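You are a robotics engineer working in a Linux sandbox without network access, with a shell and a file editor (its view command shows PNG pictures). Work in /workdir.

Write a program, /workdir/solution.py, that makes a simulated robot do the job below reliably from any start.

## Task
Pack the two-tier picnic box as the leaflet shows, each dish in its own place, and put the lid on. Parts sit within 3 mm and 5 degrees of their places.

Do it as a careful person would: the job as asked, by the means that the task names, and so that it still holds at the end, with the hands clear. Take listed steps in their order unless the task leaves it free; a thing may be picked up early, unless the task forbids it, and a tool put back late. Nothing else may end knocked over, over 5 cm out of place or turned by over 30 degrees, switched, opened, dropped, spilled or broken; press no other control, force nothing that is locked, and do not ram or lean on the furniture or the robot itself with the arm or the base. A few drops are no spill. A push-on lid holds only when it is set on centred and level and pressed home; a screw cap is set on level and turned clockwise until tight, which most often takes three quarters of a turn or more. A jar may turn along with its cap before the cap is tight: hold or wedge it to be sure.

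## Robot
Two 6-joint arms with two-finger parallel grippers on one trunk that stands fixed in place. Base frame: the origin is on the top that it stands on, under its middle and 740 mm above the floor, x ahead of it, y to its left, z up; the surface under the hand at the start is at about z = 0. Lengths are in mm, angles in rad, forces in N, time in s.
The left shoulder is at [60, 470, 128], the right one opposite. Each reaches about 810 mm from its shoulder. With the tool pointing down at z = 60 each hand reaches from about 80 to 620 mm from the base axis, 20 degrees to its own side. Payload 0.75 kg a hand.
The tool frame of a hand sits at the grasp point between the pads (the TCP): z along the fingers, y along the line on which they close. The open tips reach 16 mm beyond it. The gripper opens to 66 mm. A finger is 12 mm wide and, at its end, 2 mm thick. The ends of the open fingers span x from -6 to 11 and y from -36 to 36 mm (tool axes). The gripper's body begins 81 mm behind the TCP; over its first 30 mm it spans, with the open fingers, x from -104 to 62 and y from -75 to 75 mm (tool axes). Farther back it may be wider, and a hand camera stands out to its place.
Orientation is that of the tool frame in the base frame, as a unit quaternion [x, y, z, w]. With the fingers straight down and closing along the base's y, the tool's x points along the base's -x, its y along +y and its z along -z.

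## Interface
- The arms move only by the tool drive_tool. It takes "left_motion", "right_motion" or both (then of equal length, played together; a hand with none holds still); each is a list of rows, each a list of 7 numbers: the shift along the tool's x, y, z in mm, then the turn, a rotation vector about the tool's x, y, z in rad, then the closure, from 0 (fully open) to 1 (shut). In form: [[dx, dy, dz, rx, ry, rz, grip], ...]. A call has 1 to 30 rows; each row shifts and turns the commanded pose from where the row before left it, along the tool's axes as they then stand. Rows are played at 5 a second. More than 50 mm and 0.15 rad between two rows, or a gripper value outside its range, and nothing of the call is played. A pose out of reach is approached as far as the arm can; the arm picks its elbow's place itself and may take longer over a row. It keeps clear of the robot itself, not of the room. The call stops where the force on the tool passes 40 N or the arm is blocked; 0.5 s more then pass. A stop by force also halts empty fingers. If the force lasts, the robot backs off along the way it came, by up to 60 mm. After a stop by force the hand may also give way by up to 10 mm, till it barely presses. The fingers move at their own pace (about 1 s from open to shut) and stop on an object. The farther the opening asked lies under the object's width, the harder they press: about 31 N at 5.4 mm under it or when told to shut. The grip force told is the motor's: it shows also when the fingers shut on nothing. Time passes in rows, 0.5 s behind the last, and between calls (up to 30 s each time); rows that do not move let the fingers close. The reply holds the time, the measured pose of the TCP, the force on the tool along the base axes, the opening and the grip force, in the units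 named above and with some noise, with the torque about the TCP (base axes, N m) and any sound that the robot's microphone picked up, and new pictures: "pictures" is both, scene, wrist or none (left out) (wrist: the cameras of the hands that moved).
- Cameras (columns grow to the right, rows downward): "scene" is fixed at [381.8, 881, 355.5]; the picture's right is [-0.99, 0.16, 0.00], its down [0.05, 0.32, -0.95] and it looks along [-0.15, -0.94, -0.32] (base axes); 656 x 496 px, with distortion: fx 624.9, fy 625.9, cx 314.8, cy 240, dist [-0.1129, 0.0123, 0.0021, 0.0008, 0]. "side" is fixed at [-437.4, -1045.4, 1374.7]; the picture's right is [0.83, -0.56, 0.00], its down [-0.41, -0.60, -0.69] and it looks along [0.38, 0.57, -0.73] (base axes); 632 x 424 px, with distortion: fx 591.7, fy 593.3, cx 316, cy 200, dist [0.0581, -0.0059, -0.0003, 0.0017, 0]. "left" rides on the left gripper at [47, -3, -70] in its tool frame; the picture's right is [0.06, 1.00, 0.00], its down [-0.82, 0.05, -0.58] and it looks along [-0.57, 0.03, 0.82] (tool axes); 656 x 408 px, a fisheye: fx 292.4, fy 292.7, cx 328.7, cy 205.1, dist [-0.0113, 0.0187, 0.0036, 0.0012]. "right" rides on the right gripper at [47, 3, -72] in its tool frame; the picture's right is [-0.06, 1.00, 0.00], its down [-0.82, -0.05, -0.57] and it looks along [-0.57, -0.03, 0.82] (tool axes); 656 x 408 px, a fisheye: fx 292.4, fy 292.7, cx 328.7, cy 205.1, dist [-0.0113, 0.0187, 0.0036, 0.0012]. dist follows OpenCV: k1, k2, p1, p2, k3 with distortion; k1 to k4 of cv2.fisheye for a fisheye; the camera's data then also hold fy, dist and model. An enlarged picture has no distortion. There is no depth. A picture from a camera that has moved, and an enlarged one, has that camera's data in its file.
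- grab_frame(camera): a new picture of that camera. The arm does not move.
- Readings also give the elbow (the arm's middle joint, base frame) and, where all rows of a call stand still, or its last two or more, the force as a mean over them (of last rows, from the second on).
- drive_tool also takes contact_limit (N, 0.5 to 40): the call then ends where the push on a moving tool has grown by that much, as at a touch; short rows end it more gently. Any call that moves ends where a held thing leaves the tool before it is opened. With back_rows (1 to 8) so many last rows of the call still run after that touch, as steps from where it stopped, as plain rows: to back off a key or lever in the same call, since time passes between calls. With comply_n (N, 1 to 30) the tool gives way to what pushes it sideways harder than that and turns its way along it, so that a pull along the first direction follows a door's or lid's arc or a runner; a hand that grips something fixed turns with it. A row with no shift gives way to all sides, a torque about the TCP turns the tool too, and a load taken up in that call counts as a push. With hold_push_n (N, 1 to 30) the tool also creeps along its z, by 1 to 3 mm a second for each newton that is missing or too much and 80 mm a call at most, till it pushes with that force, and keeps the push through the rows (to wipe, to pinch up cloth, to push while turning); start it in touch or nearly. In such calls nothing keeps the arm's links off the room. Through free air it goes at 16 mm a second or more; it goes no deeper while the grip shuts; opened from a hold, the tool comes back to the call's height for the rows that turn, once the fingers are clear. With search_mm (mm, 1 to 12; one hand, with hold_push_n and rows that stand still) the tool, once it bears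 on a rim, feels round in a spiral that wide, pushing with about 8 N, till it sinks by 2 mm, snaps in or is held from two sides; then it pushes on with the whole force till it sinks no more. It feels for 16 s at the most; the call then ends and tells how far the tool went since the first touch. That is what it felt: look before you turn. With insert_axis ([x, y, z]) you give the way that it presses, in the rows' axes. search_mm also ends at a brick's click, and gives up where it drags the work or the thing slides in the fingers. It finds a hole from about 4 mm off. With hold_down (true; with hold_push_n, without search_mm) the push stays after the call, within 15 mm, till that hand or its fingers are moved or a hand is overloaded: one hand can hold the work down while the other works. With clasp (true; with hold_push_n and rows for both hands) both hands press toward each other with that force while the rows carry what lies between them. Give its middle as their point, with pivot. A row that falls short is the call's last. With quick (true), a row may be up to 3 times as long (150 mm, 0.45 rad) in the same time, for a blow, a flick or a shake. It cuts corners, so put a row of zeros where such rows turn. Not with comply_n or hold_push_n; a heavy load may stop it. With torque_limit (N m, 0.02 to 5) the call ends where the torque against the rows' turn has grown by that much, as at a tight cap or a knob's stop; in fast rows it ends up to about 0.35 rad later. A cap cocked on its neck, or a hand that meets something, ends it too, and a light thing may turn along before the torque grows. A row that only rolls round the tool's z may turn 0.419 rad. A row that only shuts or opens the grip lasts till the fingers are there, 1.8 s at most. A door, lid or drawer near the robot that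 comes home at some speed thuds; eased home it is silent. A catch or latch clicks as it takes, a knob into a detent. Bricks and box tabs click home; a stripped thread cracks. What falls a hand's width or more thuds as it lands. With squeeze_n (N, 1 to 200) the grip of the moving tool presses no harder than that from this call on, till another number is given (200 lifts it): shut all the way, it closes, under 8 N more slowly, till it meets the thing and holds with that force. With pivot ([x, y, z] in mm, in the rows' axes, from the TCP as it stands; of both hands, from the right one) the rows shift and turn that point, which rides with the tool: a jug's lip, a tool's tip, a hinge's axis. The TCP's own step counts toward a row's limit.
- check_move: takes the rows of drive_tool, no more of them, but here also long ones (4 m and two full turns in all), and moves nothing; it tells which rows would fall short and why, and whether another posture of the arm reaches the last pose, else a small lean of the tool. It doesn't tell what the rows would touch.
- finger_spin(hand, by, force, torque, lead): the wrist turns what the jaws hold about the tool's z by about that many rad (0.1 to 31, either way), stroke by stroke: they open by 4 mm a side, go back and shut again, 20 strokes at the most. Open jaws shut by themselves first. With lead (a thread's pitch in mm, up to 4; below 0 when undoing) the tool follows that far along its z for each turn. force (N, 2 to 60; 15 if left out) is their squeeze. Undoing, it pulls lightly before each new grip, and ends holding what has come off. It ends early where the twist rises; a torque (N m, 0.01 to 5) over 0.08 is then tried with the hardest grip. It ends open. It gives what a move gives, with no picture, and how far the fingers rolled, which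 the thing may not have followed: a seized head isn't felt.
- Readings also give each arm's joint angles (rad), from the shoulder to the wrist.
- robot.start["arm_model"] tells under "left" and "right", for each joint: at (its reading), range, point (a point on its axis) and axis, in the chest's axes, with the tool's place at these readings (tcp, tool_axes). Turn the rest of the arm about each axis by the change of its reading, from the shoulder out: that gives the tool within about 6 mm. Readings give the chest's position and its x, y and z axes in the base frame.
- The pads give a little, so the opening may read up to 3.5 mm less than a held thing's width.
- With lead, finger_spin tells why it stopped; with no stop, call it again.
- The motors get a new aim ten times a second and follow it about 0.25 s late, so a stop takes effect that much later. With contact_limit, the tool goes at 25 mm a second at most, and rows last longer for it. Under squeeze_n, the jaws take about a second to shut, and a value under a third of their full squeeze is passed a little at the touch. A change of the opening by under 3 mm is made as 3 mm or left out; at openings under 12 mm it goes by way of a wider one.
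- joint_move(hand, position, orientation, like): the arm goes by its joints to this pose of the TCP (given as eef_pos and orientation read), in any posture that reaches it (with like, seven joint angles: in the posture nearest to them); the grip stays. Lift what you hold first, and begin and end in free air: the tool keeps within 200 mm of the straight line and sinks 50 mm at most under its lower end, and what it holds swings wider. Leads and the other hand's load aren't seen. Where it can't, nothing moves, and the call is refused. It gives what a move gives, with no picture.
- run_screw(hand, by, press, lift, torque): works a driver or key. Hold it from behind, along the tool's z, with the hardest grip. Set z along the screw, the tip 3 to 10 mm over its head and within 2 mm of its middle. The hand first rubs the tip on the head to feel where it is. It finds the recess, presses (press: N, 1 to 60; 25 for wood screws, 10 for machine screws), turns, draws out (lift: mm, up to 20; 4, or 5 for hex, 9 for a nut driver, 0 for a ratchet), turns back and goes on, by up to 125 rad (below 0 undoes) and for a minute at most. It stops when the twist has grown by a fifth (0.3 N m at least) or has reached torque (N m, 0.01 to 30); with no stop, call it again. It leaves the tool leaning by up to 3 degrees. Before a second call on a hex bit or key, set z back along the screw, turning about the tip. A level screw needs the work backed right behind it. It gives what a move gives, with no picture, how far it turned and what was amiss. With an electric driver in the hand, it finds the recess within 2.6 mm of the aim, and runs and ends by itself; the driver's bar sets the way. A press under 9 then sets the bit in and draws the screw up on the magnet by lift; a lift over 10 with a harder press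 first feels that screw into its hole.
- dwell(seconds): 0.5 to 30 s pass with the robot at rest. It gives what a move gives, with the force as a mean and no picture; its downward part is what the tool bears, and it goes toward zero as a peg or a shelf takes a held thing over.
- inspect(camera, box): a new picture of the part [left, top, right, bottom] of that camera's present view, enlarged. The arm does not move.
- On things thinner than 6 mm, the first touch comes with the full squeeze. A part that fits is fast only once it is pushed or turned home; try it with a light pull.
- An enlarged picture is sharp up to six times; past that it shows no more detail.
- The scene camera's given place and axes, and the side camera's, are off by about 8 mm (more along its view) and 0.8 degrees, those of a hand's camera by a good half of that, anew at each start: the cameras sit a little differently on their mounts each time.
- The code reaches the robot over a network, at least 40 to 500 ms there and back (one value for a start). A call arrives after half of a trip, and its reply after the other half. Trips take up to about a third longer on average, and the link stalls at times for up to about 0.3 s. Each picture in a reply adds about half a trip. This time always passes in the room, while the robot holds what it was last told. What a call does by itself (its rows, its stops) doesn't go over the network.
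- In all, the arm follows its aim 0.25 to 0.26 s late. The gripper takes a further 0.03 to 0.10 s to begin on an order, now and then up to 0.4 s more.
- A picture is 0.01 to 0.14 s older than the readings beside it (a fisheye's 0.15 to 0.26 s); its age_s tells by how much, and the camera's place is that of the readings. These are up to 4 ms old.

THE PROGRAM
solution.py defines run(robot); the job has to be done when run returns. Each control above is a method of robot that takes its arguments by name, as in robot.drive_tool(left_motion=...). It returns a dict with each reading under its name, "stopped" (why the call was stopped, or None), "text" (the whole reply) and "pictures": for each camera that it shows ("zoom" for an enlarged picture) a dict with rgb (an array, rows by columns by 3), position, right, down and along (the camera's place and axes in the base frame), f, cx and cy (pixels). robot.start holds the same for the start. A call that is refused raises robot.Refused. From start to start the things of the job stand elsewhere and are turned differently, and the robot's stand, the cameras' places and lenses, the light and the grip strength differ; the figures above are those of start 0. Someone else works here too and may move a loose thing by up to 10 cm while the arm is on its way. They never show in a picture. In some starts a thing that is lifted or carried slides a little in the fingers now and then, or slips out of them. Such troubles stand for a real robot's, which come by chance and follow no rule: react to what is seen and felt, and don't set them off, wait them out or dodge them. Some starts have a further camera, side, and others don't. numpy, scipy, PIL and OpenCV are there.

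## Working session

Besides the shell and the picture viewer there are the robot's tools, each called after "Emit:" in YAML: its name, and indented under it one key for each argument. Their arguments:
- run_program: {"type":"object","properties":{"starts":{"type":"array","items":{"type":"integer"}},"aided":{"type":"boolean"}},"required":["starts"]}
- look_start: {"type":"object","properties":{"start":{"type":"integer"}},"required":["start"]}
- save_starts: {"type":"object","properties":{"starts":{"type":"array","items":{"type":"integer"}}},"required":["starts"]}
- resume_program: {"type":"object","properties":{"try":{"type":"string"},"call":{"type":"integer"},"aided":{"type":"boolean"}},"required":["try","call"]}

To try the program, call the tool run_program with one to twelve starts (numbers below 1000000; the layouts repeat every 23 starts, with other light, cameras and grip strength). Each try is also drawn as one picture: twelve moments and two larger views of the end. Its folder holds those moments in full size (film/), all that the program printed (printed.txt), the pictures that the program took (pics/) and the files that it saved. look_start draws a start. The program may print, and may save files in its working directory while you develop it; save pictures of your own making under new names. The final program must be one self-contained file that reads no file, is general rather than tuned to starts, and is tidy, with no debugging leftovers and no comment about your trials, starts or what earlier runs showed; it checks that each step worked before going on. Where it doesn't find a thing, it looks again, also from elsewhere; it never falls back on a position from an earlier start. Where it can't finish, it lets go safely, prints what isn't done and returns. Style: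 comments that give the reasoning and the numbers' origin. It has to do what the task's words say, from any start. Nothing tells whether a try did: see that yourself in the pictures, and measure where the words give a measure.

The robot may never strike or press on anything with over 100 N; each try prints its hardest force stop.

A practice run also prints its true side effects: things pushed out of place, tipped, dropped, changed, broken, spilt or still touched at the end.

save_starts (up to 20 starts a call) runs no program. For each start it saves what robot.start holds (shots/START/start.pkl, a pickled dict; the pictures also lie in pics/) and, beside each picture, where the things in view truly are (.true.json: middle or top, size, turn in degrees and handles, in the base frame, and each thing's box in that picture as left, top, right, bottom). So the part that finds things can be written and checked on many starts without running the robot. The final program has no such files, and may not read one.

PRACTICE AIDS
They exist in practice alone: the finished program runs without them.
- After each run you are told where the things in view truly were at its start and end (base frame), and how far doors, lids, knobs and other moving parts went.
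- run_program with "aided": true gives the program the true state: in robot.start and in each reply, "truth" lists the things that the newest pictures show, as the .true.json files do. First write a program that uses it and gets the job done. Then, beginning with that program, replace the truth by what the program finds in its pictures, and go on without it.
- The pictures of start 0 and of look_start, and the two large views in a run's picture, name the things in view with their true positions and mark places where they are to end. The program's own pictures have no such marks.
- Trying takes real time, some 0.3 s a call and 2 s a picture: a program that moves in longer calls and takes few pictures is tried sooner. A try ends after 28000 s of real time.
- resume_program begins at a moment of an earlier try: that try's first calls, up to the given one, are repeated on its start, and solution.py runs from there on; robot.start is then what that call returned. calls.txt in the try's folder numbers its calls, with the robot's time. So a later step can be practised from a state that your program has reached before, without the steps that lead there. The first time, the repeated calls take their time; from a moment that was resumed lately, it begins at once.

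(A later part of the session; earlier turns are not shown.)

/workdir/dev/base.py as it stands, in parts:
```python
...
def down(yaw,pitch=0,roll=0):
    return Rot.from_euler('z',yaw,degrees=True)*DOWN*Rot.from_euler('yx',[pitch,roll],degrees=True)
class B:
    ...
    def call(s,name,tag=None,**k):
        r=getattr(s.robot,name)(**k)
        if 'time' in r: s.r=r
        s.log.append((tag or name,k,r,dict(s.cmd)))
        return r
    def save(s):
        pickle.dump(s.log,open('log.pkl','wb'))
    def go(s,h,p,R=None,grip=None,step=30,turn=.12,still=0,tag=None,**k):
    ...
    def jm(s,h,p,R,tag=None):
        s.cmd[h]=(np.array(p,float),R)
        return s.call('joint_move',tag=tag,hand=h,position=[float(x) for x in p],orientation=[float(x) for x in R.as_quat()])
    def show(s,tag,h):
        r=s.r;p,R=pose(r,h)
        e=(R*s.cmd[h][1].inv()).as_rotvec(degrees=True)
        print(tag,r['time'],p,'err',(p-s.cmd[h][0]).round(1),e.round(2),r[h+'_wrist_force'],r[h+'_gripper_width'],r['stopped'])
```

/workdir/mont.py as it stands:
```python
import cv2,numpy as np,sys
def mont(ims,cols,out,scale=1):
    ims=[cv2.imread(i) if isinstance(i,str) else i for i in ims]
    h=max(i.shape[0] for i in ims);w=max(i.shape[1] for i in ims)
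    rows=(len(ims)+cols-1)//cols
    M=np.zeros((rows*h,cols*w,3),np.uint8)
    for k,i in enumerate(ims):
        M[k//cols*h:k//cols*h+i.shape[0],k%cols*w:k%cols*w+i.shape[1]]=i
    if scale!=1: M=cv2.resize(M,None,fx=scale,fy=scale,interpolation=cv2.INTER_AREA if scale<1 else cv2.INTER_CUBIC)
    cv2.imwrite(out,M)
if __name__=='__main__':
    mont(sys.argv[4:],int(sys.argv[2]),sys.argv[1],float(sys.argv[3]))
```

View /workdir/v/a.png

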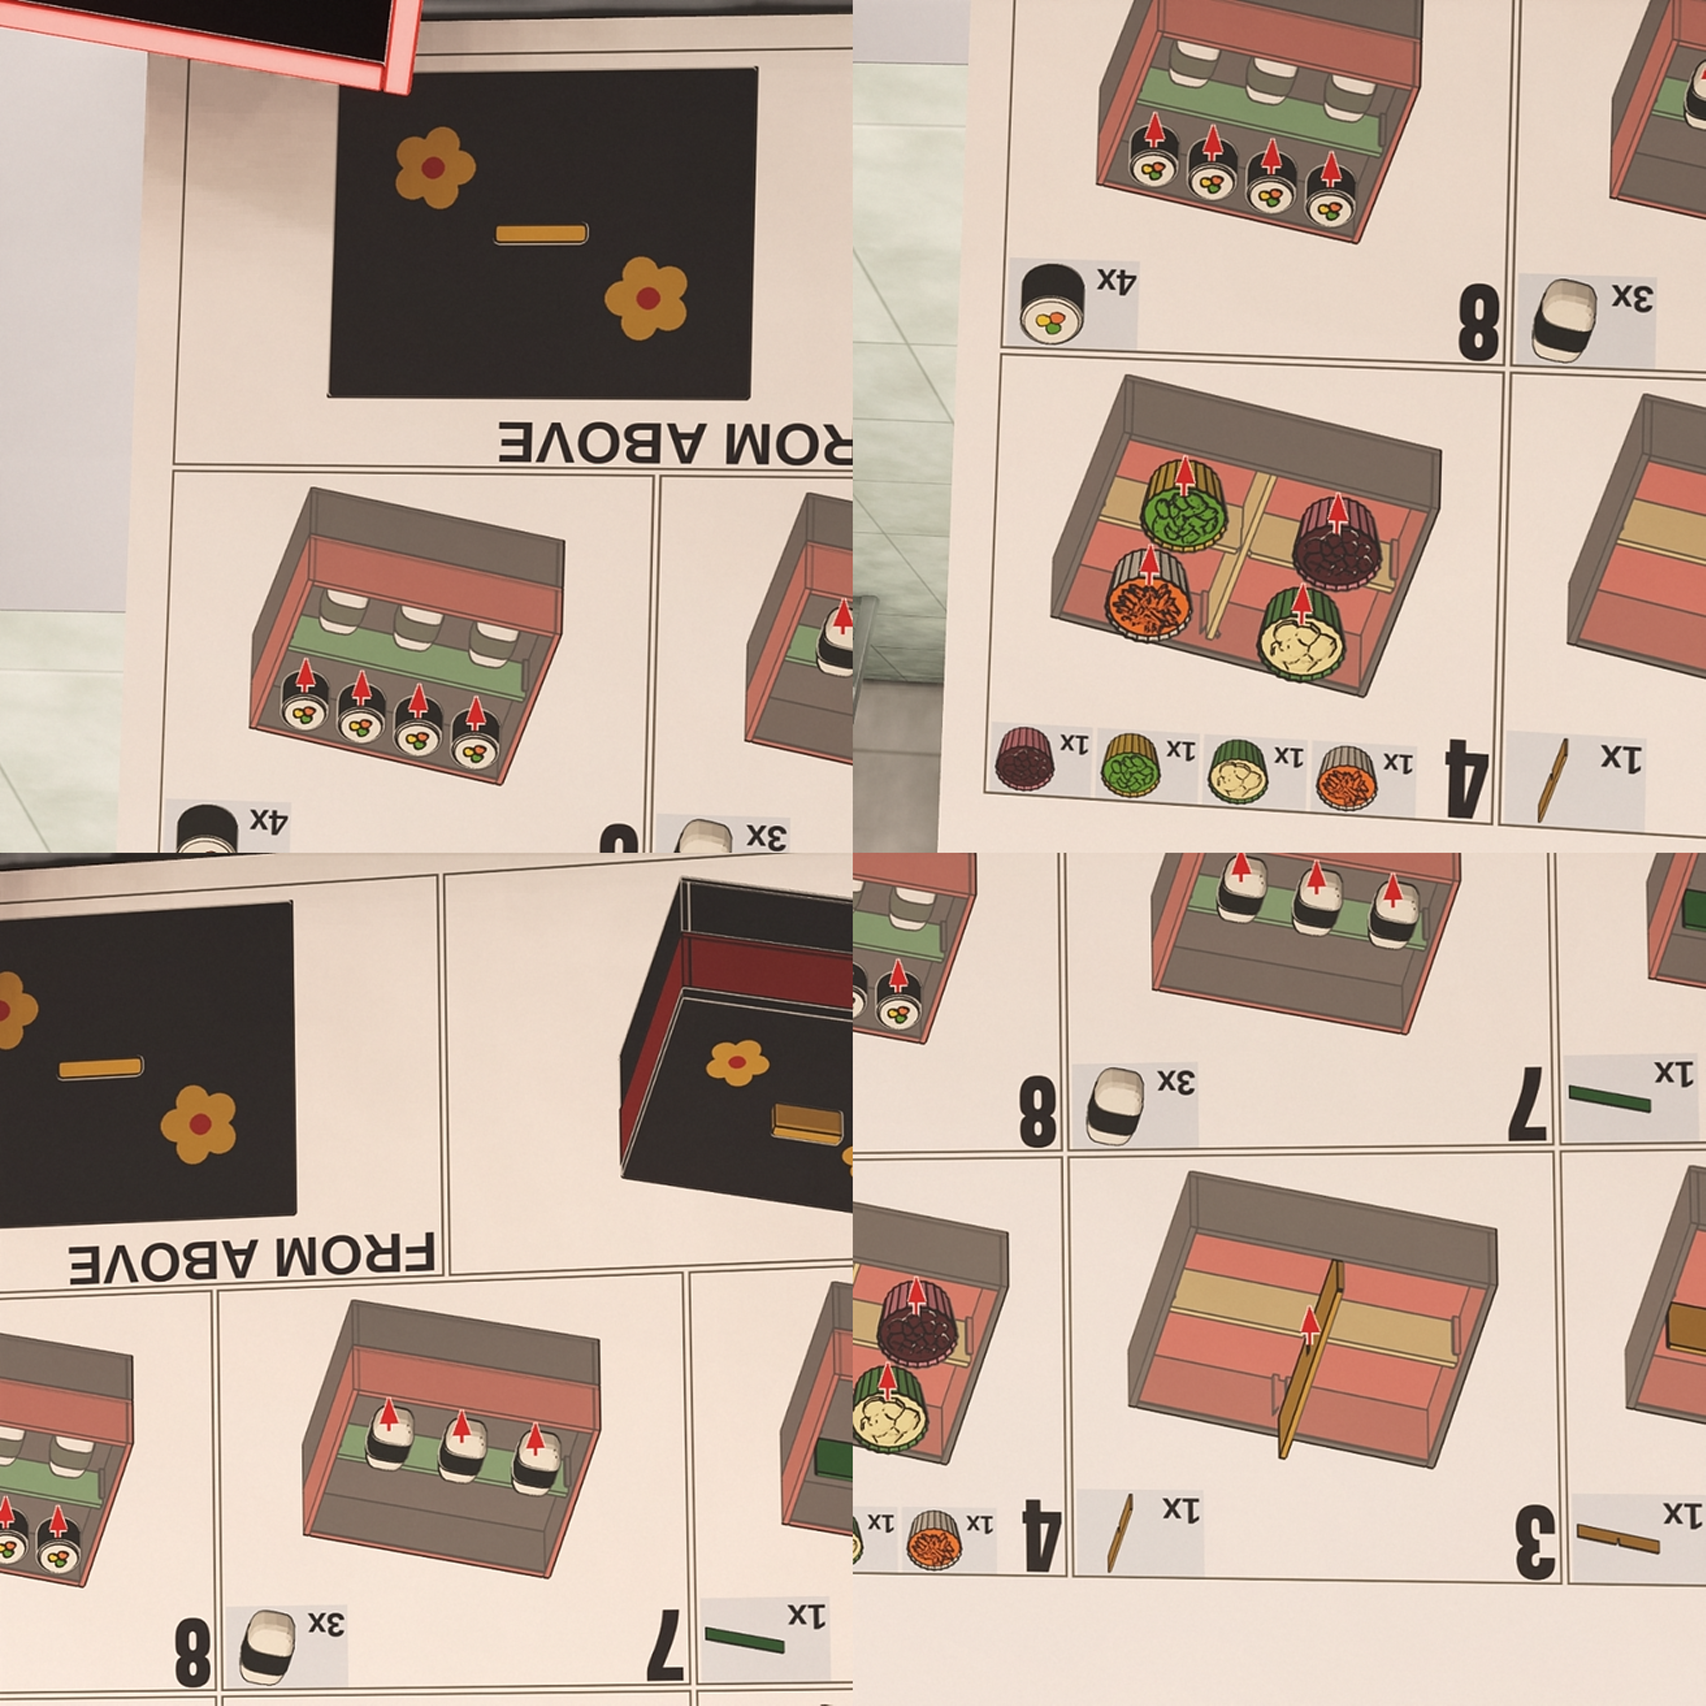

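```bash
cd /workdir; P=runs/008_start3/pics; python3 mont.py v/a.png 3 1 $P/0{13,15,17,20,22,24,29,42,49}_right.png $P/0{73,75,80}_left.png
```

```text
(no output)
```

View /workdir/v/a.png

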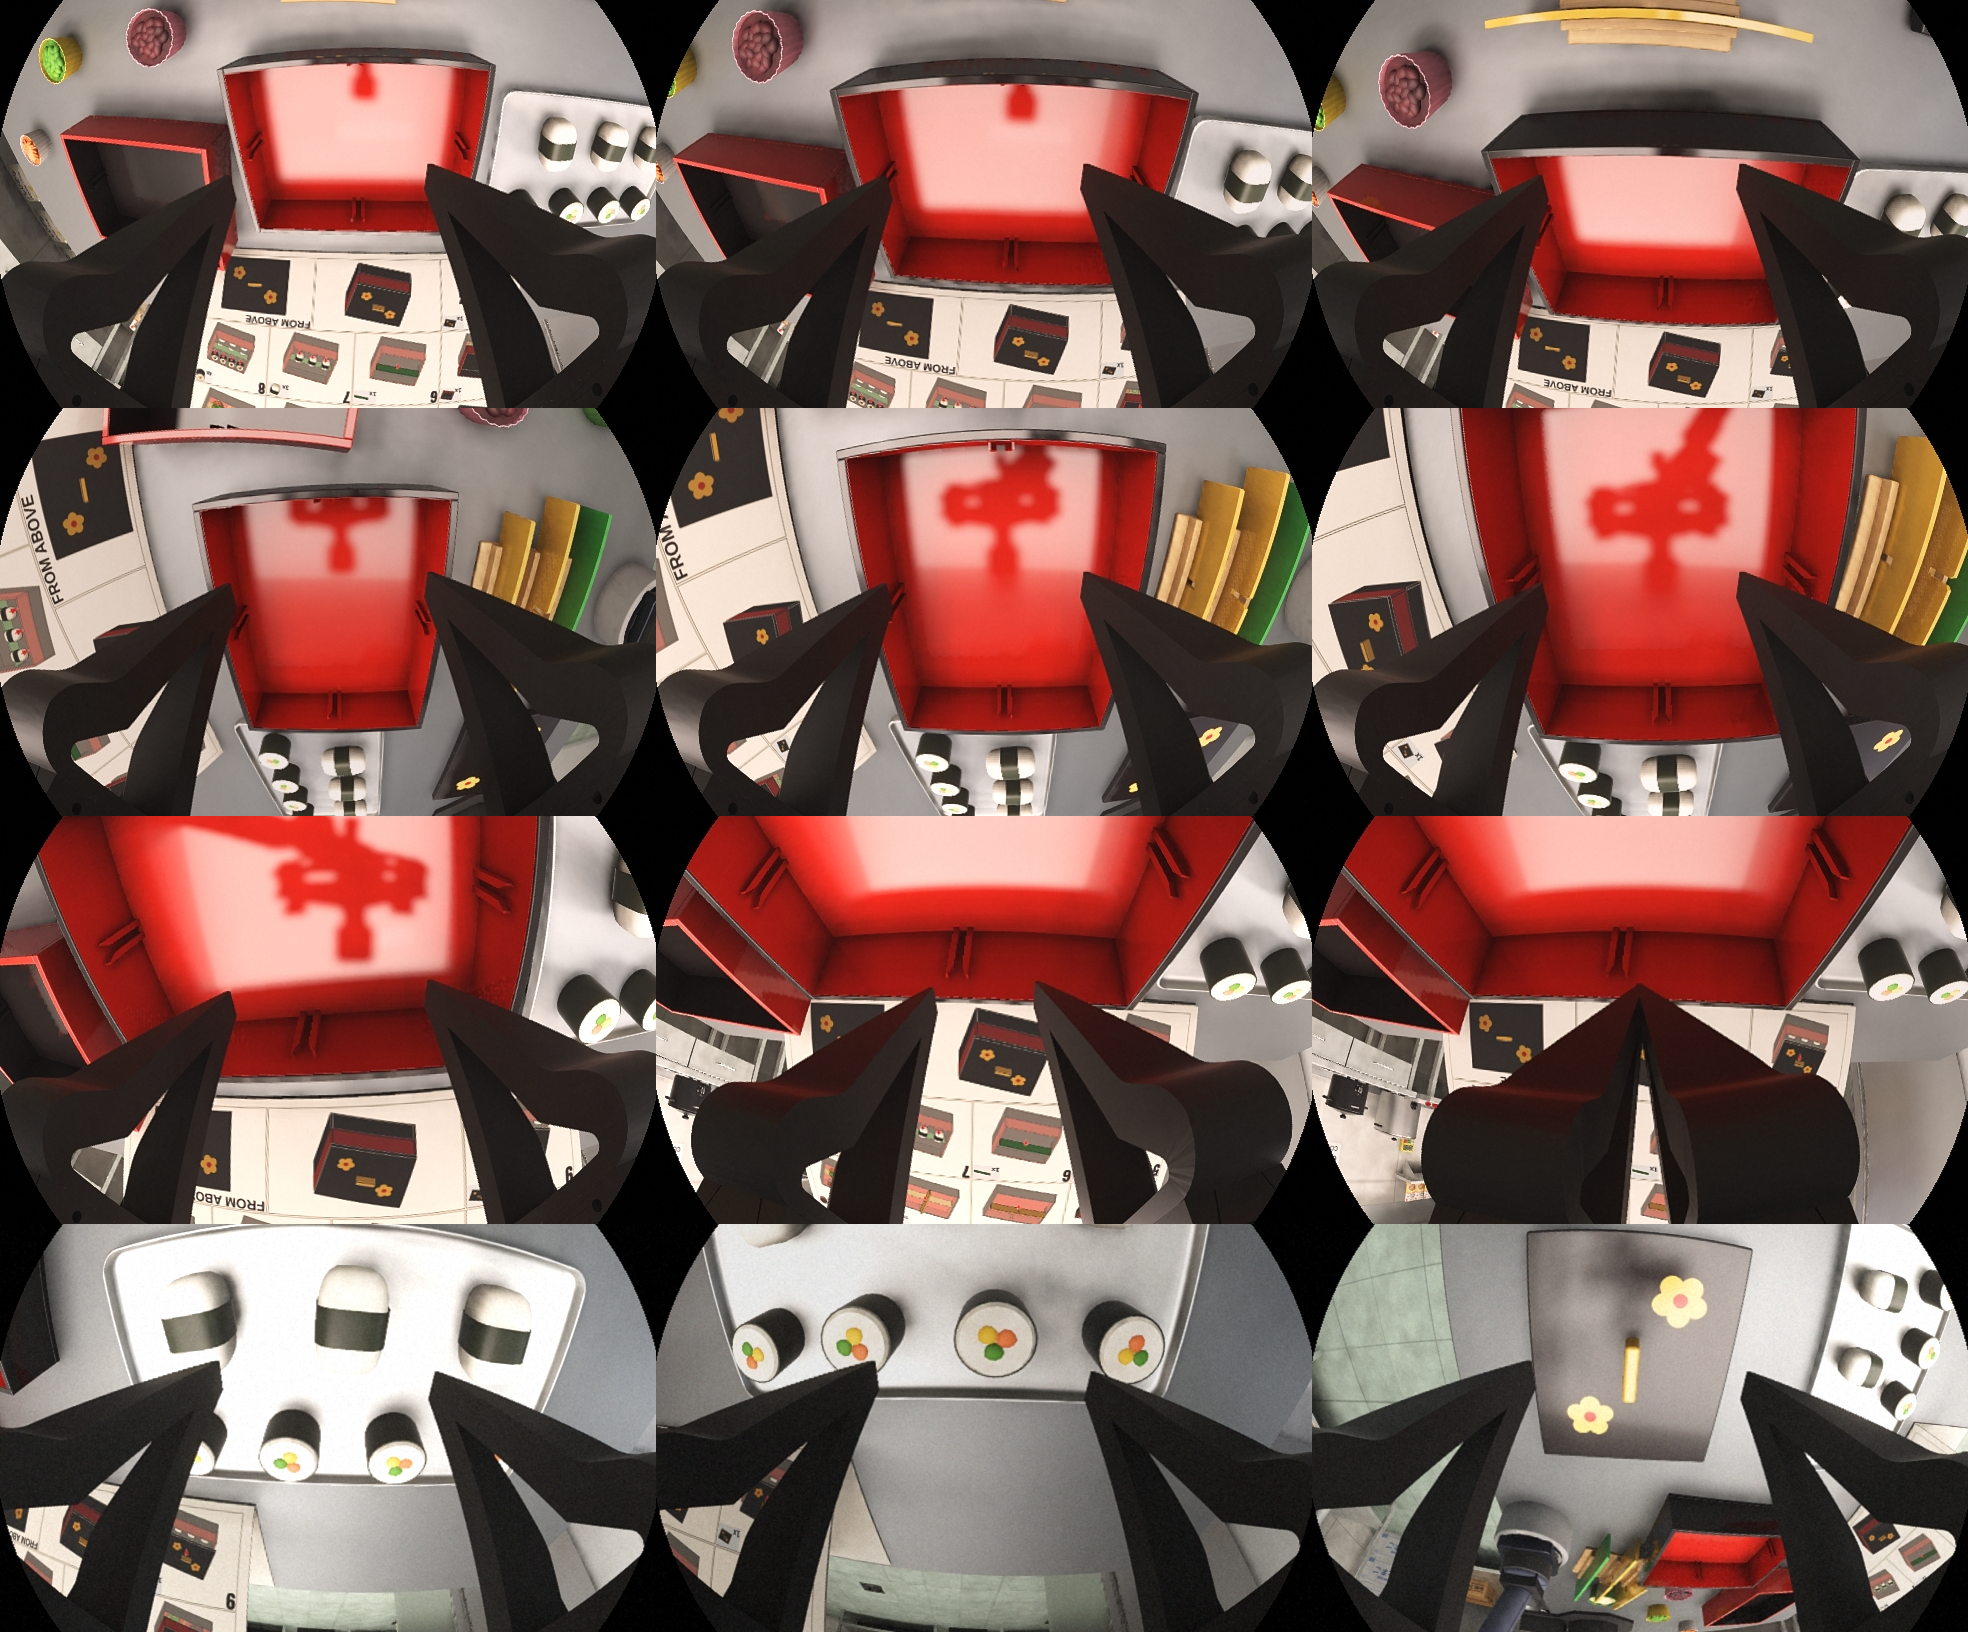

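View /workdir/runs/008_start3/film.png

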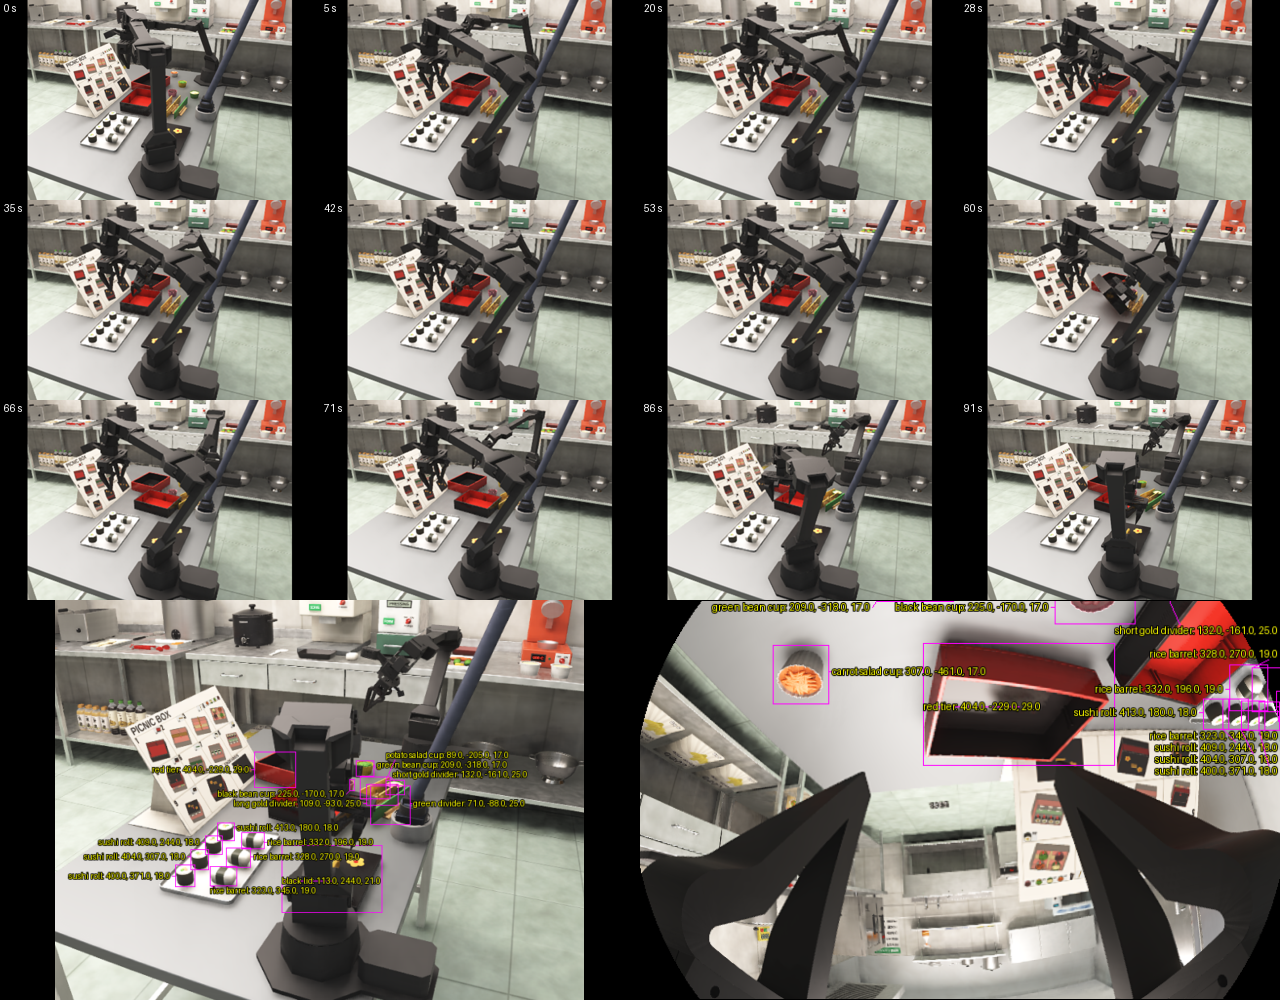

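```bash
cd /workdir; cat > dev/kin.py <<'E'
import numpy as np
from scipy.spatial.transform import Rotation as Rot
def rv2m(v):
    t=np.linalg.norm(v)
    if t<1e-12: return np.eye(3)
    k=np.asarray(v)/t;K=np.array([[0,-k[2],k[1]],[k[2],0,-k[0]],[-k[1],k[0],0]])
    return np.eye(3)+np.sin(t)*K+(1-np.cos(t))*K@K
def m2rv(R): return Rot.from_matrix(R).as_rotvec()
J6=[0,1,3,4,5,6]
class Kin:
    def __init__(s,m,chest=(0,0,128)):
        s.at=np.array(m['at'])[J6];s.pt=np.array(m['point'])[J6]+chest;s.ax=np.array(m['axis'])[J6]
        s.ax/=np.linalg.norm(s.ax,axis=1)[:,None]
        s.tcp=np.array(m['tcp'])+chest;u,_,vt=np.linalg.svd(np.array(m['tool_axes']).T);s.R0=u@vt
        s.range=np.array(m['range'])[J6]
    def fk(s,q,jac=False):
        R=np.eye(3);t=np.zeros(3);A=[];P=[]
        for a,p,d in zip(s.ax,s.pt,q-s.at):
            A.append(R@a);P.append(R@p+t)
            Rj=rv2m(a*d);t=R@(p-Rj@p)+t;R=R@Rj
        p=R@s.tcp+t;R=R@s.R0
        if not jac: return p,R
        A=np.array(A);P=np.array(P)
        return p,R,np.vstack([np.cross(A,p-P).T,A.T])
    def ik(s,p,R,q):
        q=np.array(q,float)
        for i in range(30):
            p1,R1,J=s.fk(q,True)
            e=np.r_[p-p1,m2rv(R@R1.T)]
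            if np.abs(e[:3]).max()<1e-3 and np.abs(e[3:]).max()<1e-5:break
            d=np.linalg.solve(J,e);q+=d*min(1,.3/np.abs(d).max())
        return q
E
python3 - <<'E'
import sys;sys.path.insert(0,'dev')
from kin import *
import pickle
L=pickle.load(open('runs/008_start3/log.pkl','rb'))
for h in ['right','left']:
  K=Kin(L[0][2]['arm_model'][h])
  for l in L[::5]:
    r=l[2]
    if 'time' not in r or h+'_eef_pos' not in r: continue
    q=np.array(r[h+'_joint angles'])[J6];p,R=K.fk(q)
    print(h,(p-r[h+'_eef_pos']).round(1),np.degrees(m2rv(R@Rot.from_quat(r[h+'_orientation']).as_matrix().T)).round(2))
print(L[3][2].keys())
E
cat > dev/e3.py <<'E'
def run(robot):
    b=B(robot);h='right'
    b.go('left',[250,400,300],down(0))
    rng=np.random.default_rng(0)
    P=np.array([320,-30,130.])
    b.jm(h,P,down(90));b.show('jm',h);print(b.r['text'])
    b.jm(h,P+[3,0,0],down(90));b.show('jm',h)
    b.jm(h,P+[3,0,-30],down(90));b.show('jm',h)
    b.jm(h,P,down(90));b.show('jm',h)
    for i in range(60):
        b.go(h,P+rng.normal(0,5,3),down(90+rng.normal(0,1),rng.normal(0,1),rng.normal(0,1)),still=i%3,tag='rand')
    b.go(h,P,down(90),still=2)
    for ax in range(3):
        p=P.copy()
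        for d in [1]*12+[-1]*24+[1]*12:
            p=p+np.eye(3)[ax]*d
            b.go(h,p,down(90),still=1,tag='ramp')
    for i in range(5):
        b.call('dwell',seconds=2,tag='dwell');b.show('dw',h)
    b.save()
E
cat dev/base.py dev/cam.py dev/e3.py > solution.py
```

```text
right [-0.4  0.1  0.2] [-0.03  0.04 -0.02]
right [-0.2  0.   0.1] [0.02 0.05 0.07]
right [ 0.5 -0.3 -0.3] [-0.01  0.1  -0.09]
right [-0.4  0.6  0.2] [-0.01 -0.17  0.04]
right [ 0.2  0.1 -0.3] [ 0.03  0.06 -0.07]
right [-0.3 -0.3 -0. ] [ 0.01 -0.04  0.01]
right [-0.1 -0.  -0.2] [-0.05 -0.02  0.01]
right [-0.2  0.2 -0.3] [ 0.04 -0.01 -0.01]
left [ 0.2 -0.2  0.5] [-0.08 -0.08 -0.01]
left [-0.2  0.2  0. ] [-0.02 -0.12  0.06]
left [-0.2  0.2  0.1] [-0.02 -0.12 -0.05]
left [-0.1  0.2  0.1] [-0.02 -0.12 -0.05]
left [-0.1  0.2  0.1] [-0.02 -0.12 -0.05]
left [0.  0.4 0.1] [-0.02 -0.12  0.01]
left [0.  0.2 0. ] [-0.02 -0.12  0.06]
left [0.2 0.2 0. ] [-0.02  0.12  0.  ]
dict_keys(['stopped', 'text', 'taken', 'truth', 'pictures'])
```

Emit:
run_program:
  starts: [3]

```text
start 3: the program ran to its end; ended at 252 s after 215 calls; force stops 0; side effects: none; picture: runs/009_start3/film.png
truly, at the start (base frame, mm): red tier middle [381.0, -231.0, 29.0], turned -101.0 degrees; black lid middle [113.0, 244.0, 21.0], turned -90.0 degrees; long gold divider middle [165.0, -8.0, 25.0], turned -94.0 degrees; short gold divider middle [205.0, -11.0, 25.0], turned -94.0 degrees; green divider middle [125.0, -5.0, 25.0], turned -94.0 degrees; black bean cup middle [225.0, -170.0, 17.0], turned 91.0 degrees; green bean cup middle [209.0, -318.0, 17.0], turned 86.0 degrees; potato salad cup middle [102.0, -194.0, 17.0], turned 116.0 degrees; carrot salad cup middle [307.0, -461.0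, 17.0], turned 86.0 degrees; rice barrel middle [332.0, 196.0, 19.0], turned -82.0 degrees; rice barrel middle [328.0, 270.0, 19.0], turned -89.0 degrees; rice barrel middle [323.0, 345.0, 19.0], turned -84.0 degrees; sushi roll middle [413.0, 180.0, 18.0], turned 94.0 degrees; sushi roll middle [409.0, 244.0, 18.0], turned 164.0 degrees; sushi roll middle [404.0, 307.0, 18.0], turned -126.0 degrees; sushi roll middle [400.0, 371.0, 18.0], turned -56.0 degrees
truly, at the end (base frame, mm): red tier middle [381.0, -231.0, 29.0], turned -101.0 degrees; black lid middle [113.0, 244.0, 21.0], turned -90.0 degrees; long gold divider middle [165.0, -8.0, 25.0], turned -94.0 degrees; short gold divider middle [205.0, -11.0, 25.0], turned -94.0 degrees; green divider middle [125.0, -5.0, 25.0], turned -94.0 degrees; black bean cup middle [225.0, -170.0, 17.0], turned 91.0 degrees; green bean cup middle [209.0, -318.0, 17.0], turned 86.0 degrees; potato salad cup middle [102.0, -194.0, 17.0], turned 116.0 degrees; carrot salad cup middle [307.0, -461.0, 17.0], turned 86.0 degrees; rice barrel middle [332.0, 196.0, 19.0], turned -82.0 degrees; rice barrel middle [328.0, 270.0, 19.0], turned -89.0 degrees; rice barrel middle [323.0, 345.0, 19.0], turned -84.0 degrees; sushi roll middle [413.0, 180.0, 18.0], turned 94.0 degrees; sushi roll middle [409.0, 244.0, 18.0], turned 164.0 degrees; sushi roll middle [404.0, 307.0, 18.0], turned -126.0 degrees; sushi roll middle [400.0, 371.0, 18.0], turned -56.0 degrees
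jm 4.2 [320.3 -30.8 128. ] err [ 0.3 -0.8 -2. ] [-0.41  0.24 -0.65] [1.1, 0.3, 2.4] 66.1 None
time: 4.2
left_eef_pos: [253.5, 398.4, 297.8]
left_orientation: [-0.002, 1.0, -0.003, -0.002]
left_wrist_force: [3.4, -1.6, 1.7]
left_moment: [-0.05, -0.14, 0.02]
left_gripper_width: 66.1
left_gripper_force: 0.1
left_joint angles: [0.347, -0.475, 0.0, 1.791, 0.007, 1.826, 0.353]
left_elbow: [-18.9, 499.0, 422.1]
right_eef_pos: [320.3, -30.8, 128.0]
right_orientation: [-0.703, 0.711, -0.001, -0.004]
right_wrist_force: [1.1, 0.3, 2.4]
right_moment: [-0.12, 0.1, 0.01]
right_gripper_width: 66.1
right_gripper_force: 0.1
right_joint angles: [1.037, 0.574, 0.0, 1.063, 0.0, 1.513, -0.525]
right_elbow: [168.0, -287.2, 347.9]
chest position: [0.1, -0.0, 128.0]
chest axes: [[1.0, 0.0, 0.0], [0.0, 1.0, 0.0], [0.0, 0.0, 1.0]]
jm 5.2 [320.3 -30.5 123.8] err [-2.7 -0.5 -6.2] [-0.73  0.41 -0.32] [-4.5, -6.1, -1.2] 66.1 None
jm 6.2 [321.3 -29.1  98.3] err [-1.7  0.9 -1.7] [-0.41  0.24 -0.32] [0.4, 1.1, 2.7] 66.1 None
jm 7.2 [319.4 -32.1 113. ] err [ -0.6  -2.1 -17. ] [-1.7   1.05 -0.32] [-2.1, -3.7, -2.5] 66.1 None
dw 241.3 [318.9 -32.1 119.3] err [ -1.1  -2.1 -10.7] [-1.13  0.49  0.16] [-3.7, -6.1, -1.8] 66.1 None
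dw 244.1 [318.9 -32.1 119.3] err [ -1.1  -2.1 -10.7] [-1.13  0.49  0.16] [-3.4, -5.7, -2.2] 66.1 None
dw 246.8 [318.9 -32.1 119.3] err [ -1.1  -2.1 -10.7] [-1.13  0.49  0.16] [-3.5, -5.4, -1.8] 66.1 None
dw 249.6 [318.9 -32.1 119.3] err [ -1.1  -2.1 -10.7] [-1.13  0.49  0.16] [-3.8, -4.9, -1.5] 66.1 None
dw 252.3 [318.9 -32.1 119.3] err [ -1.1  -2.1 -10.7] [-1.13  0.49  0.16] [-3.5, -5.6, -2.0] 66.1 None
```

```bash
cd /workdir; cat > dev/plot.py <<'E'
import numpy as np,cv2
COL=[(255,0,0),(0,0,255),(0,160,0),(0,150,255),(200,0,200),(0,0,0)]
def plot(series,w=600,h=300,title='',line=True):
    im=np.full((h,w,3),255,np.uint8)
    X=np.concatenate([np.asarray(s[0],float) for s in series]);Y=np.concatenate([np.asarray(s[1],float) for s in series])
    x0,x1,y0,y1=np.nanmin(X),np.nanmax(X)+1e-9,np.nanmin(Y),np.nanmax(Y)+1e-9
    f=lambda x,y:(int(45+(x-x0)/(x1-x0)*(w-55)),int(h-20-(y-y0)/(y1-y0)*(h-40)))
    for t in np.linspace(0,1,5):
        y=y0+t*(y1-y0);x=x0+t*(x1-x0)
        cv2.line(im,f(x0,y),f(x1,y),(225,)*3);cv2.line(im,f(x,y0),f(x,y1),(225,)*3)
        cv2.putText(im,'%.3g'%y,(0,f(x0,y)[1]),0,.4,(0,0,0));cv2.putText(im,'%.3g'%x,(f(x,y0)[0]-15,h-5),0,.4,(0,0,0))
    for k,(x,y) in enumerate(series):
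        P=[f(a,b) for a,b in zip(x,y) if np.isfinite(a+b)]
        for p in P: cv2.circle(im,p,2,COL[k%6],-1)
        if line:
            for a,b in zip(P,P[1:]):cv2.line(im,a,b,COL[k%6],1)
    cv2.putText(im,title,(60,14),0,.5,(0,0,0))
    return im
E
python3 - <<'E'
import sys;sys.path.insert(0,'dev')
from kin import *
from plot import *
from mont import mont
import pickle
L=pickle.load(open('runs/009_start3/log.pkl','rb'))
h='right';K=Kin(L[0][2]['arm_model'][h])
Q=[];C=[];T=[]
for l in L[2:]:
    r=l[2]
    q=K.ik(np.array(r[h+'_eef_pos']),Rot.from_quat(r[h+'_orientation']).as_matrix(),np.array(r[h+'_joint angles'])[J6])
    c=K.ik(l[3][h][0],l[3][h][1].as_matrix(),q);Q.append(q);C.append(c);T.append(l[0])
Q=np.array(Q)*1e3;C=np.array(C)*1e3;T=np.array(T)
ims=[]
for j in range(6):
    m=T=='rand';n=np.arange(m.sum());ims.append(plot([(n,C[m,j]),(n,Q[m,j])],title=f'j{j} cmd blue, read red',w=900,h=250))
    m=T=='ramp';n=np.arange(m.sum());ims.append(plot([(n,C[m,j]),(n,Q[m,j])],title=f'j{j}',w=900,h=250))
mont(ims,2,'v/a.png')
E
```

```text
(no output)
```

View /workdir/v/a.png

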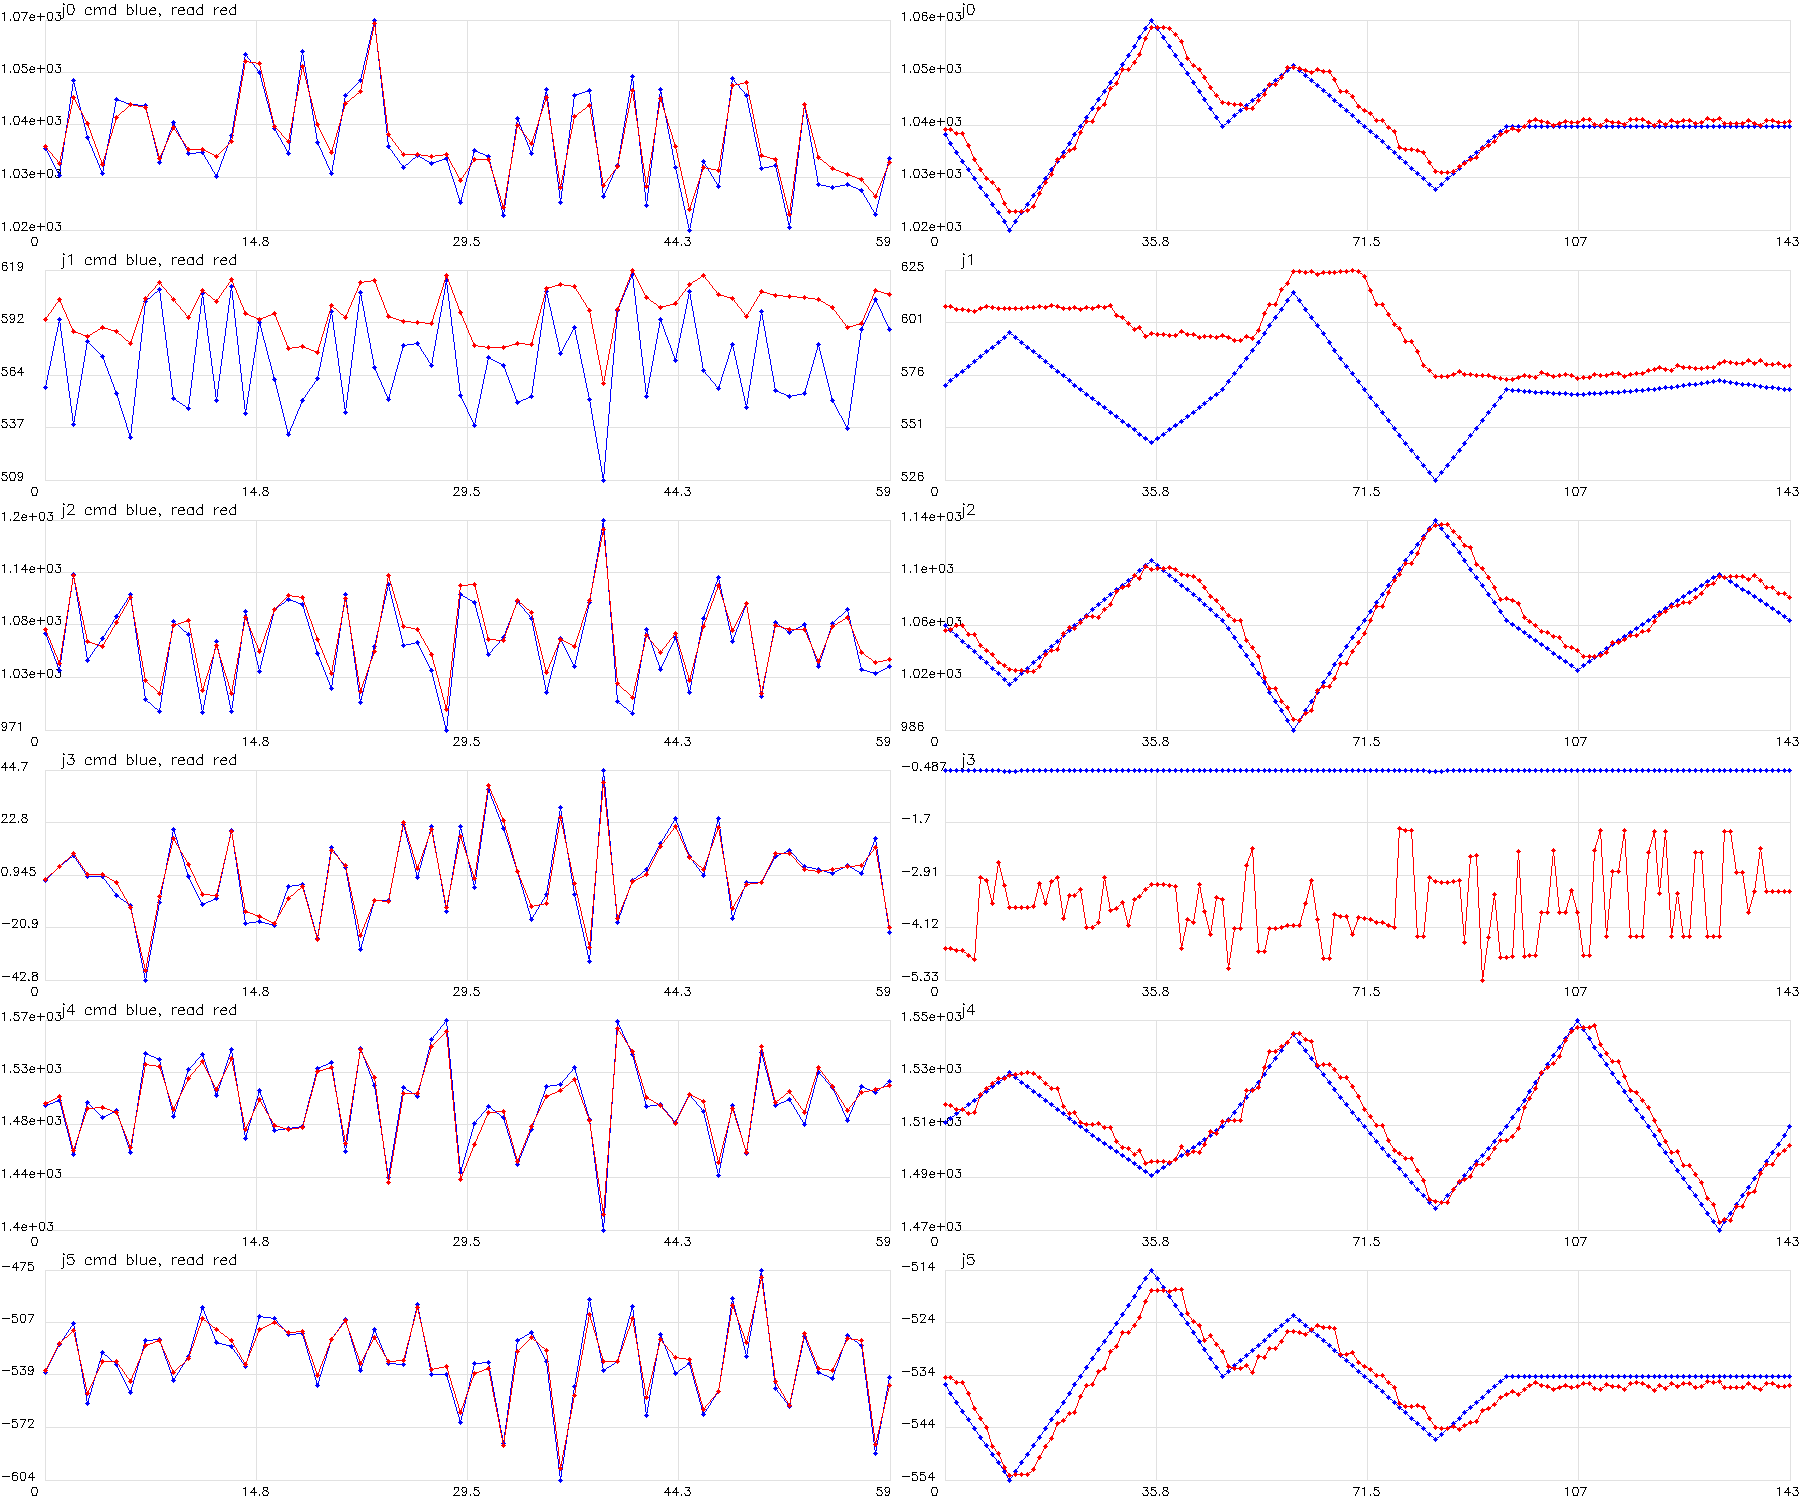

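```bash
cd /workdir; cat > dev/e4.py <<'E'
def reach(h,p,R):
    w=np.array(p)-R.apply([0,0,199.7])
    return np.linalg.norm(w-[60,470 if h=='left' else -470,128])
def run(robot):
    b=B(robot)
    rng=np.random.default_rng(1)
    b.jm('left',[250,400,300],down(0))
    for h,sg in (('right',-1),('left',1)):
        b.jm(h,[300,sg*150,220],down(0))
        n=0;yaw=0
        while n<28:
            yaw=np.clip(yaw+rng.normal(0,40),-20 if sg<0 else -110,110 if sg<0 else 20)
            pitch=rng.uniform(-15,15);roll=rng.uniform(-10,10)
            R=down(yaw,pitch,roll)
            look=R.apply([-.45,0,.89]);z=rng.uniform(110,230)
            c=np.array([340,0,50])-look*(z+70-50)/-look[2]+[*rng.normal(0,15,2),0]
            p=c-R.apply([47,0,-70])
            if reach(h,p,R)>585 or p[2]<105 or p[0]<170: continue
            b.go(h,p,R,still=2,tag='tier',pictures='wrist');n+=1
        for i in range(25):
            p=[rng.uniform(120,380),sg*rng.uniform(100,300),rng.uniform(110,230)]
            b.go(h,p,down(rng.uniform(-50,50)-sg*40,rng.uniform(-15,15),rng.uniform(-10,10)),still=2,tag='free')
        b.go(h,[250,sg*400,300],down(0))
    b.save()
E
cat dev/base.py dev/cam.py dev/e4.py > solution.py
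```

```text
(no output)
```

Emit:
run_program:
  starts: [3,8]

```text
start 3: the program ran to its end; ended at 262 s after 111 calls; force stops 0; side effects: none; picture: runs/010_start3/film.png
truly, at the start (base frame, mm): red tier middle [381.0, -231.0, 29.0], turned -101.0 degrees; black lid middle [113.0, 244.0, 21.0], turned -90.0 degrees; long gold divider middle [165.0, -8.0, 25.0], turned -94.0 degrees; short gold divider middle [205.0, -11.0, 25.0], turned -94.0 degrees; green divider middle [125.0, -5.0, 25.0], turned -94.0 degrees; black bean cup middle [225.0, -170.0, 17.0], turned 91.0 degrees; green bean cup middle [209.0, -318.0, 17.0], turned 86.0 degrees; potato salad cup middle [102.0, -194.0, 17.0], turned 116.0 degrees; carrot salad cup middle [307.0, -461.0, 17.0], turned 86.0 degrees; rice barrel middle [332.0, 196.0, 19.0], turned -82.0 degrees; rice barrel middle [328.0, 270.0, 19.0], turned -89.0 degrees; rice barrel middle [323.0, 345.0, 19.0], turned -84.0 degrees; sushi roll middle [413.0, 180.0, 18.0], turned 94.0 degrees; sushi roll middle [409.0, 244.0, 18.0], turned 164.0 degrees; sushi roll middle [404.0, 307.0, 18.0], turned -126.0 degrees; sushi roll middle [400.0, 371.0, 18.0], turned -56.0 degrees
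truly, at the end (base frame, mm): red tier middle [381.0, -231.0, 29.0], turned -101.0 degrees; black lid middle [113.0, 244.0, 21.0], turned -90.0 degrees; long gold divider middle [165.0, -8.0, 25.0], turned -94.0 degrees; short gold divider middle [205.0, -11.0, 25.0], turned -94.0 degrees; green divider middle [125.0, -5.0, 25.0], turned -94.0 degrees; black bean cup middle [225.0, -170.0, 17.0], turned 91.0 degrees; green bean cup middle [209.0, -318.0, 17.0], turned 86.0 degrees; potato salad cup middle [102.0, -194.0, 17.0], turned 116.0 degrees; carrot salad cup middle [307.0, -461.0, 17.0], turned 86.0 degrees; rice barrel middle [332.0, 196.0, 19.0], turned -82.0 degrees; rice barrel middle [328.0, 270.0, 19.0], turned -89.0 degrees; rice barrel middle [323.0, 345.0, 19.0], turned -84.0 degrees; sushi roll middle [413.0, 180.0, 18.0], turned 94.0 degrees; sushi roll middle [409.0, 244.0, 18.0], turned 164.0 degrees; sushi roll middle [404.0, 307.0, 18.0], turned -126.0 degrees; sushi roll middle [400.0, 371.0, 18.0], turned -56.0 degrees

start 8: the program ran to its end; ended at 267 s after 111 calls; force stops 0; side effects: none; picture: runs/010_start8/film.png
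truly, at the start (base frame, mm): red tier middle [366.0, -271.0, 29.0], turned -92.0 degrees; black lid middle [78.0, 223.0, 21.0], turned -86.0 degrees; long gold divider middle [181.0, -17.0, 25.0], turned -91.0 degrees; short gold divider middle [221.0, -18.0, 25.0], turned -91.0 degrees; green divider middle [141.0, -17.0, 25.0], turned -91.0 degrees; black bean cup middle [175.0, -159.0, 17.0], turned 85.0 degrees; green bean cup middle [168.0, -315.0, 17.0], turned 98.0 degrees; potato salad cup middle [215.0, -232.0, 17.0], turned 83.0 degrees; carrot salad cup middle [224.0, -434.0, 17.0], turned 117.0 degrees; rice barrel middle [306.0, 180.0, 19.0], turned -86.0 degrees; rice barrel middle [306.0, 255.0, 19.0], turned -93.0 degrees; rice barrel middle [306.0, 330.0, 19.0], turned -88.0 degrees; sushi roll middle [385.0, 159.0, 18.0], turned 90.0 degrees; sushi roll middle [385.0, 223.0, 18.0], turned 160.0 degrees; sushi roll middle [385.0, 287.0, 18.0], turned -130.0 degrees; sushi roll middle [385.0, 351.0, 18.0], turned -60.0 degrees
truly, at the end (base frame, mm): red tier middle [366.0, -271.0, 29.0], turned -92.0 degrees; black lid middle [78.0, 223.0, 21.0], turned -86.0 degrees; long gold divider middle [181.0, -17.0, 25.0], turned -91.0 degrees; short gold divider middle [221.0, -18.0, 25.0], turned -91.0 degrees; green divider middle [141.0, -17.0, 25.0], turned -91.0 degrees; black bean cup middle [175.0, -159.0, 17.0], turned 85.0 degrees; green bean cup middle [168.0, -315.0, 17.0], turned 98.0 degrees; potato salad cup middle [215.0, -232.0, 17.0], turned 83.0 degrees; carrot salad cup middle [224.0, -434.0, 17.0], turned 117.0 degrees; rice barrel middle [306.0, 180.0, 19.0], turned -86.0 degrees; rice barrel middle [306.0, 255.0, 19.0],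 turned -93.0 degrees; rice barrel middle [306.0, 330.0, 19.0], turned -88.0 degrees; sushi roll middle [385.0, 159.0, 18.0], turned 90.0 degrees; sushi roll middle [385.0, 223.0, 18.0], turned 160.0 degrees; sushi roll middle [385.0, 287.0, 18.0], turned -130.0 degrees; sushi roll middle [385.0, 351.0, 18.0], turned -60.0 degrees
```

```bash
cd /workdir; cat > dev/lagfit.py <<'E'
import sys;sys.path.insert(0,'dev')
from kin import *
from plot import *
from mont import mont
import pickle
ims=[]
D={}
for run in ['010_start3','010_start8']:
  L=pickle.load(open(f'runs/{run}/log.pkl','rb'))
  for h in ['right','left']:
    K=Kin(L[0][2]['arm_model'][h]);rows=[]
    for a,l in zip(L,L[1:]):
        if l[0] not in('tier','free') or h+'_motion' not in l[1]: continue
        r=l[2]
        if 'short' in r['text']: print('short',run,h)
        q=K.ik(np.array(r[h+'_eef_pos']),Rot.from_quat(r[h+'_orientation']).as_matrix(),np.array(r[h+'_joint angles'])[J6])
        p1,R1=l[3][h];p0,R0=a[3][h]
        c=K.ik(p1,R1.as_matrix(),q)
        c0=K.ik(p1+(p0-p1)*.3,(R1*Rot.from_rotvec((R1.inv()*R0).as_rotvec()*.3)).as_matrix(),q)
        el=np.array(r[h+'_elbow']);sh=np.array([60,470 if h=='left' else -470,128]);w=p1-R1.apply([0,0,200])
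        rows.append([*(c-q)*1e3,*(c-c0)*1e3,np.hypot(*(w-sh)[:2]),np.hypot(*(w-el)[:2])])
    D[run,h]=np.array(rows)
for j in range(6):
    ims.append(plot([(np.clip(d[:,6+j],-100,100),d[:,j]) for d in D.values()],title=f'j{j} lag vs last motion',line=False,h=260))
    ims.append(plot([(d[abs(d[:,6+j])>15,12],d[abs(d[:,6+j])>15,j]) for d in D.values()],title=f'j{j} lag vs radius',line=False,h=260))
mont(ims,3,'v/a.png')
E
python3 dev/lagfit.py
```

```text
(no output)
```

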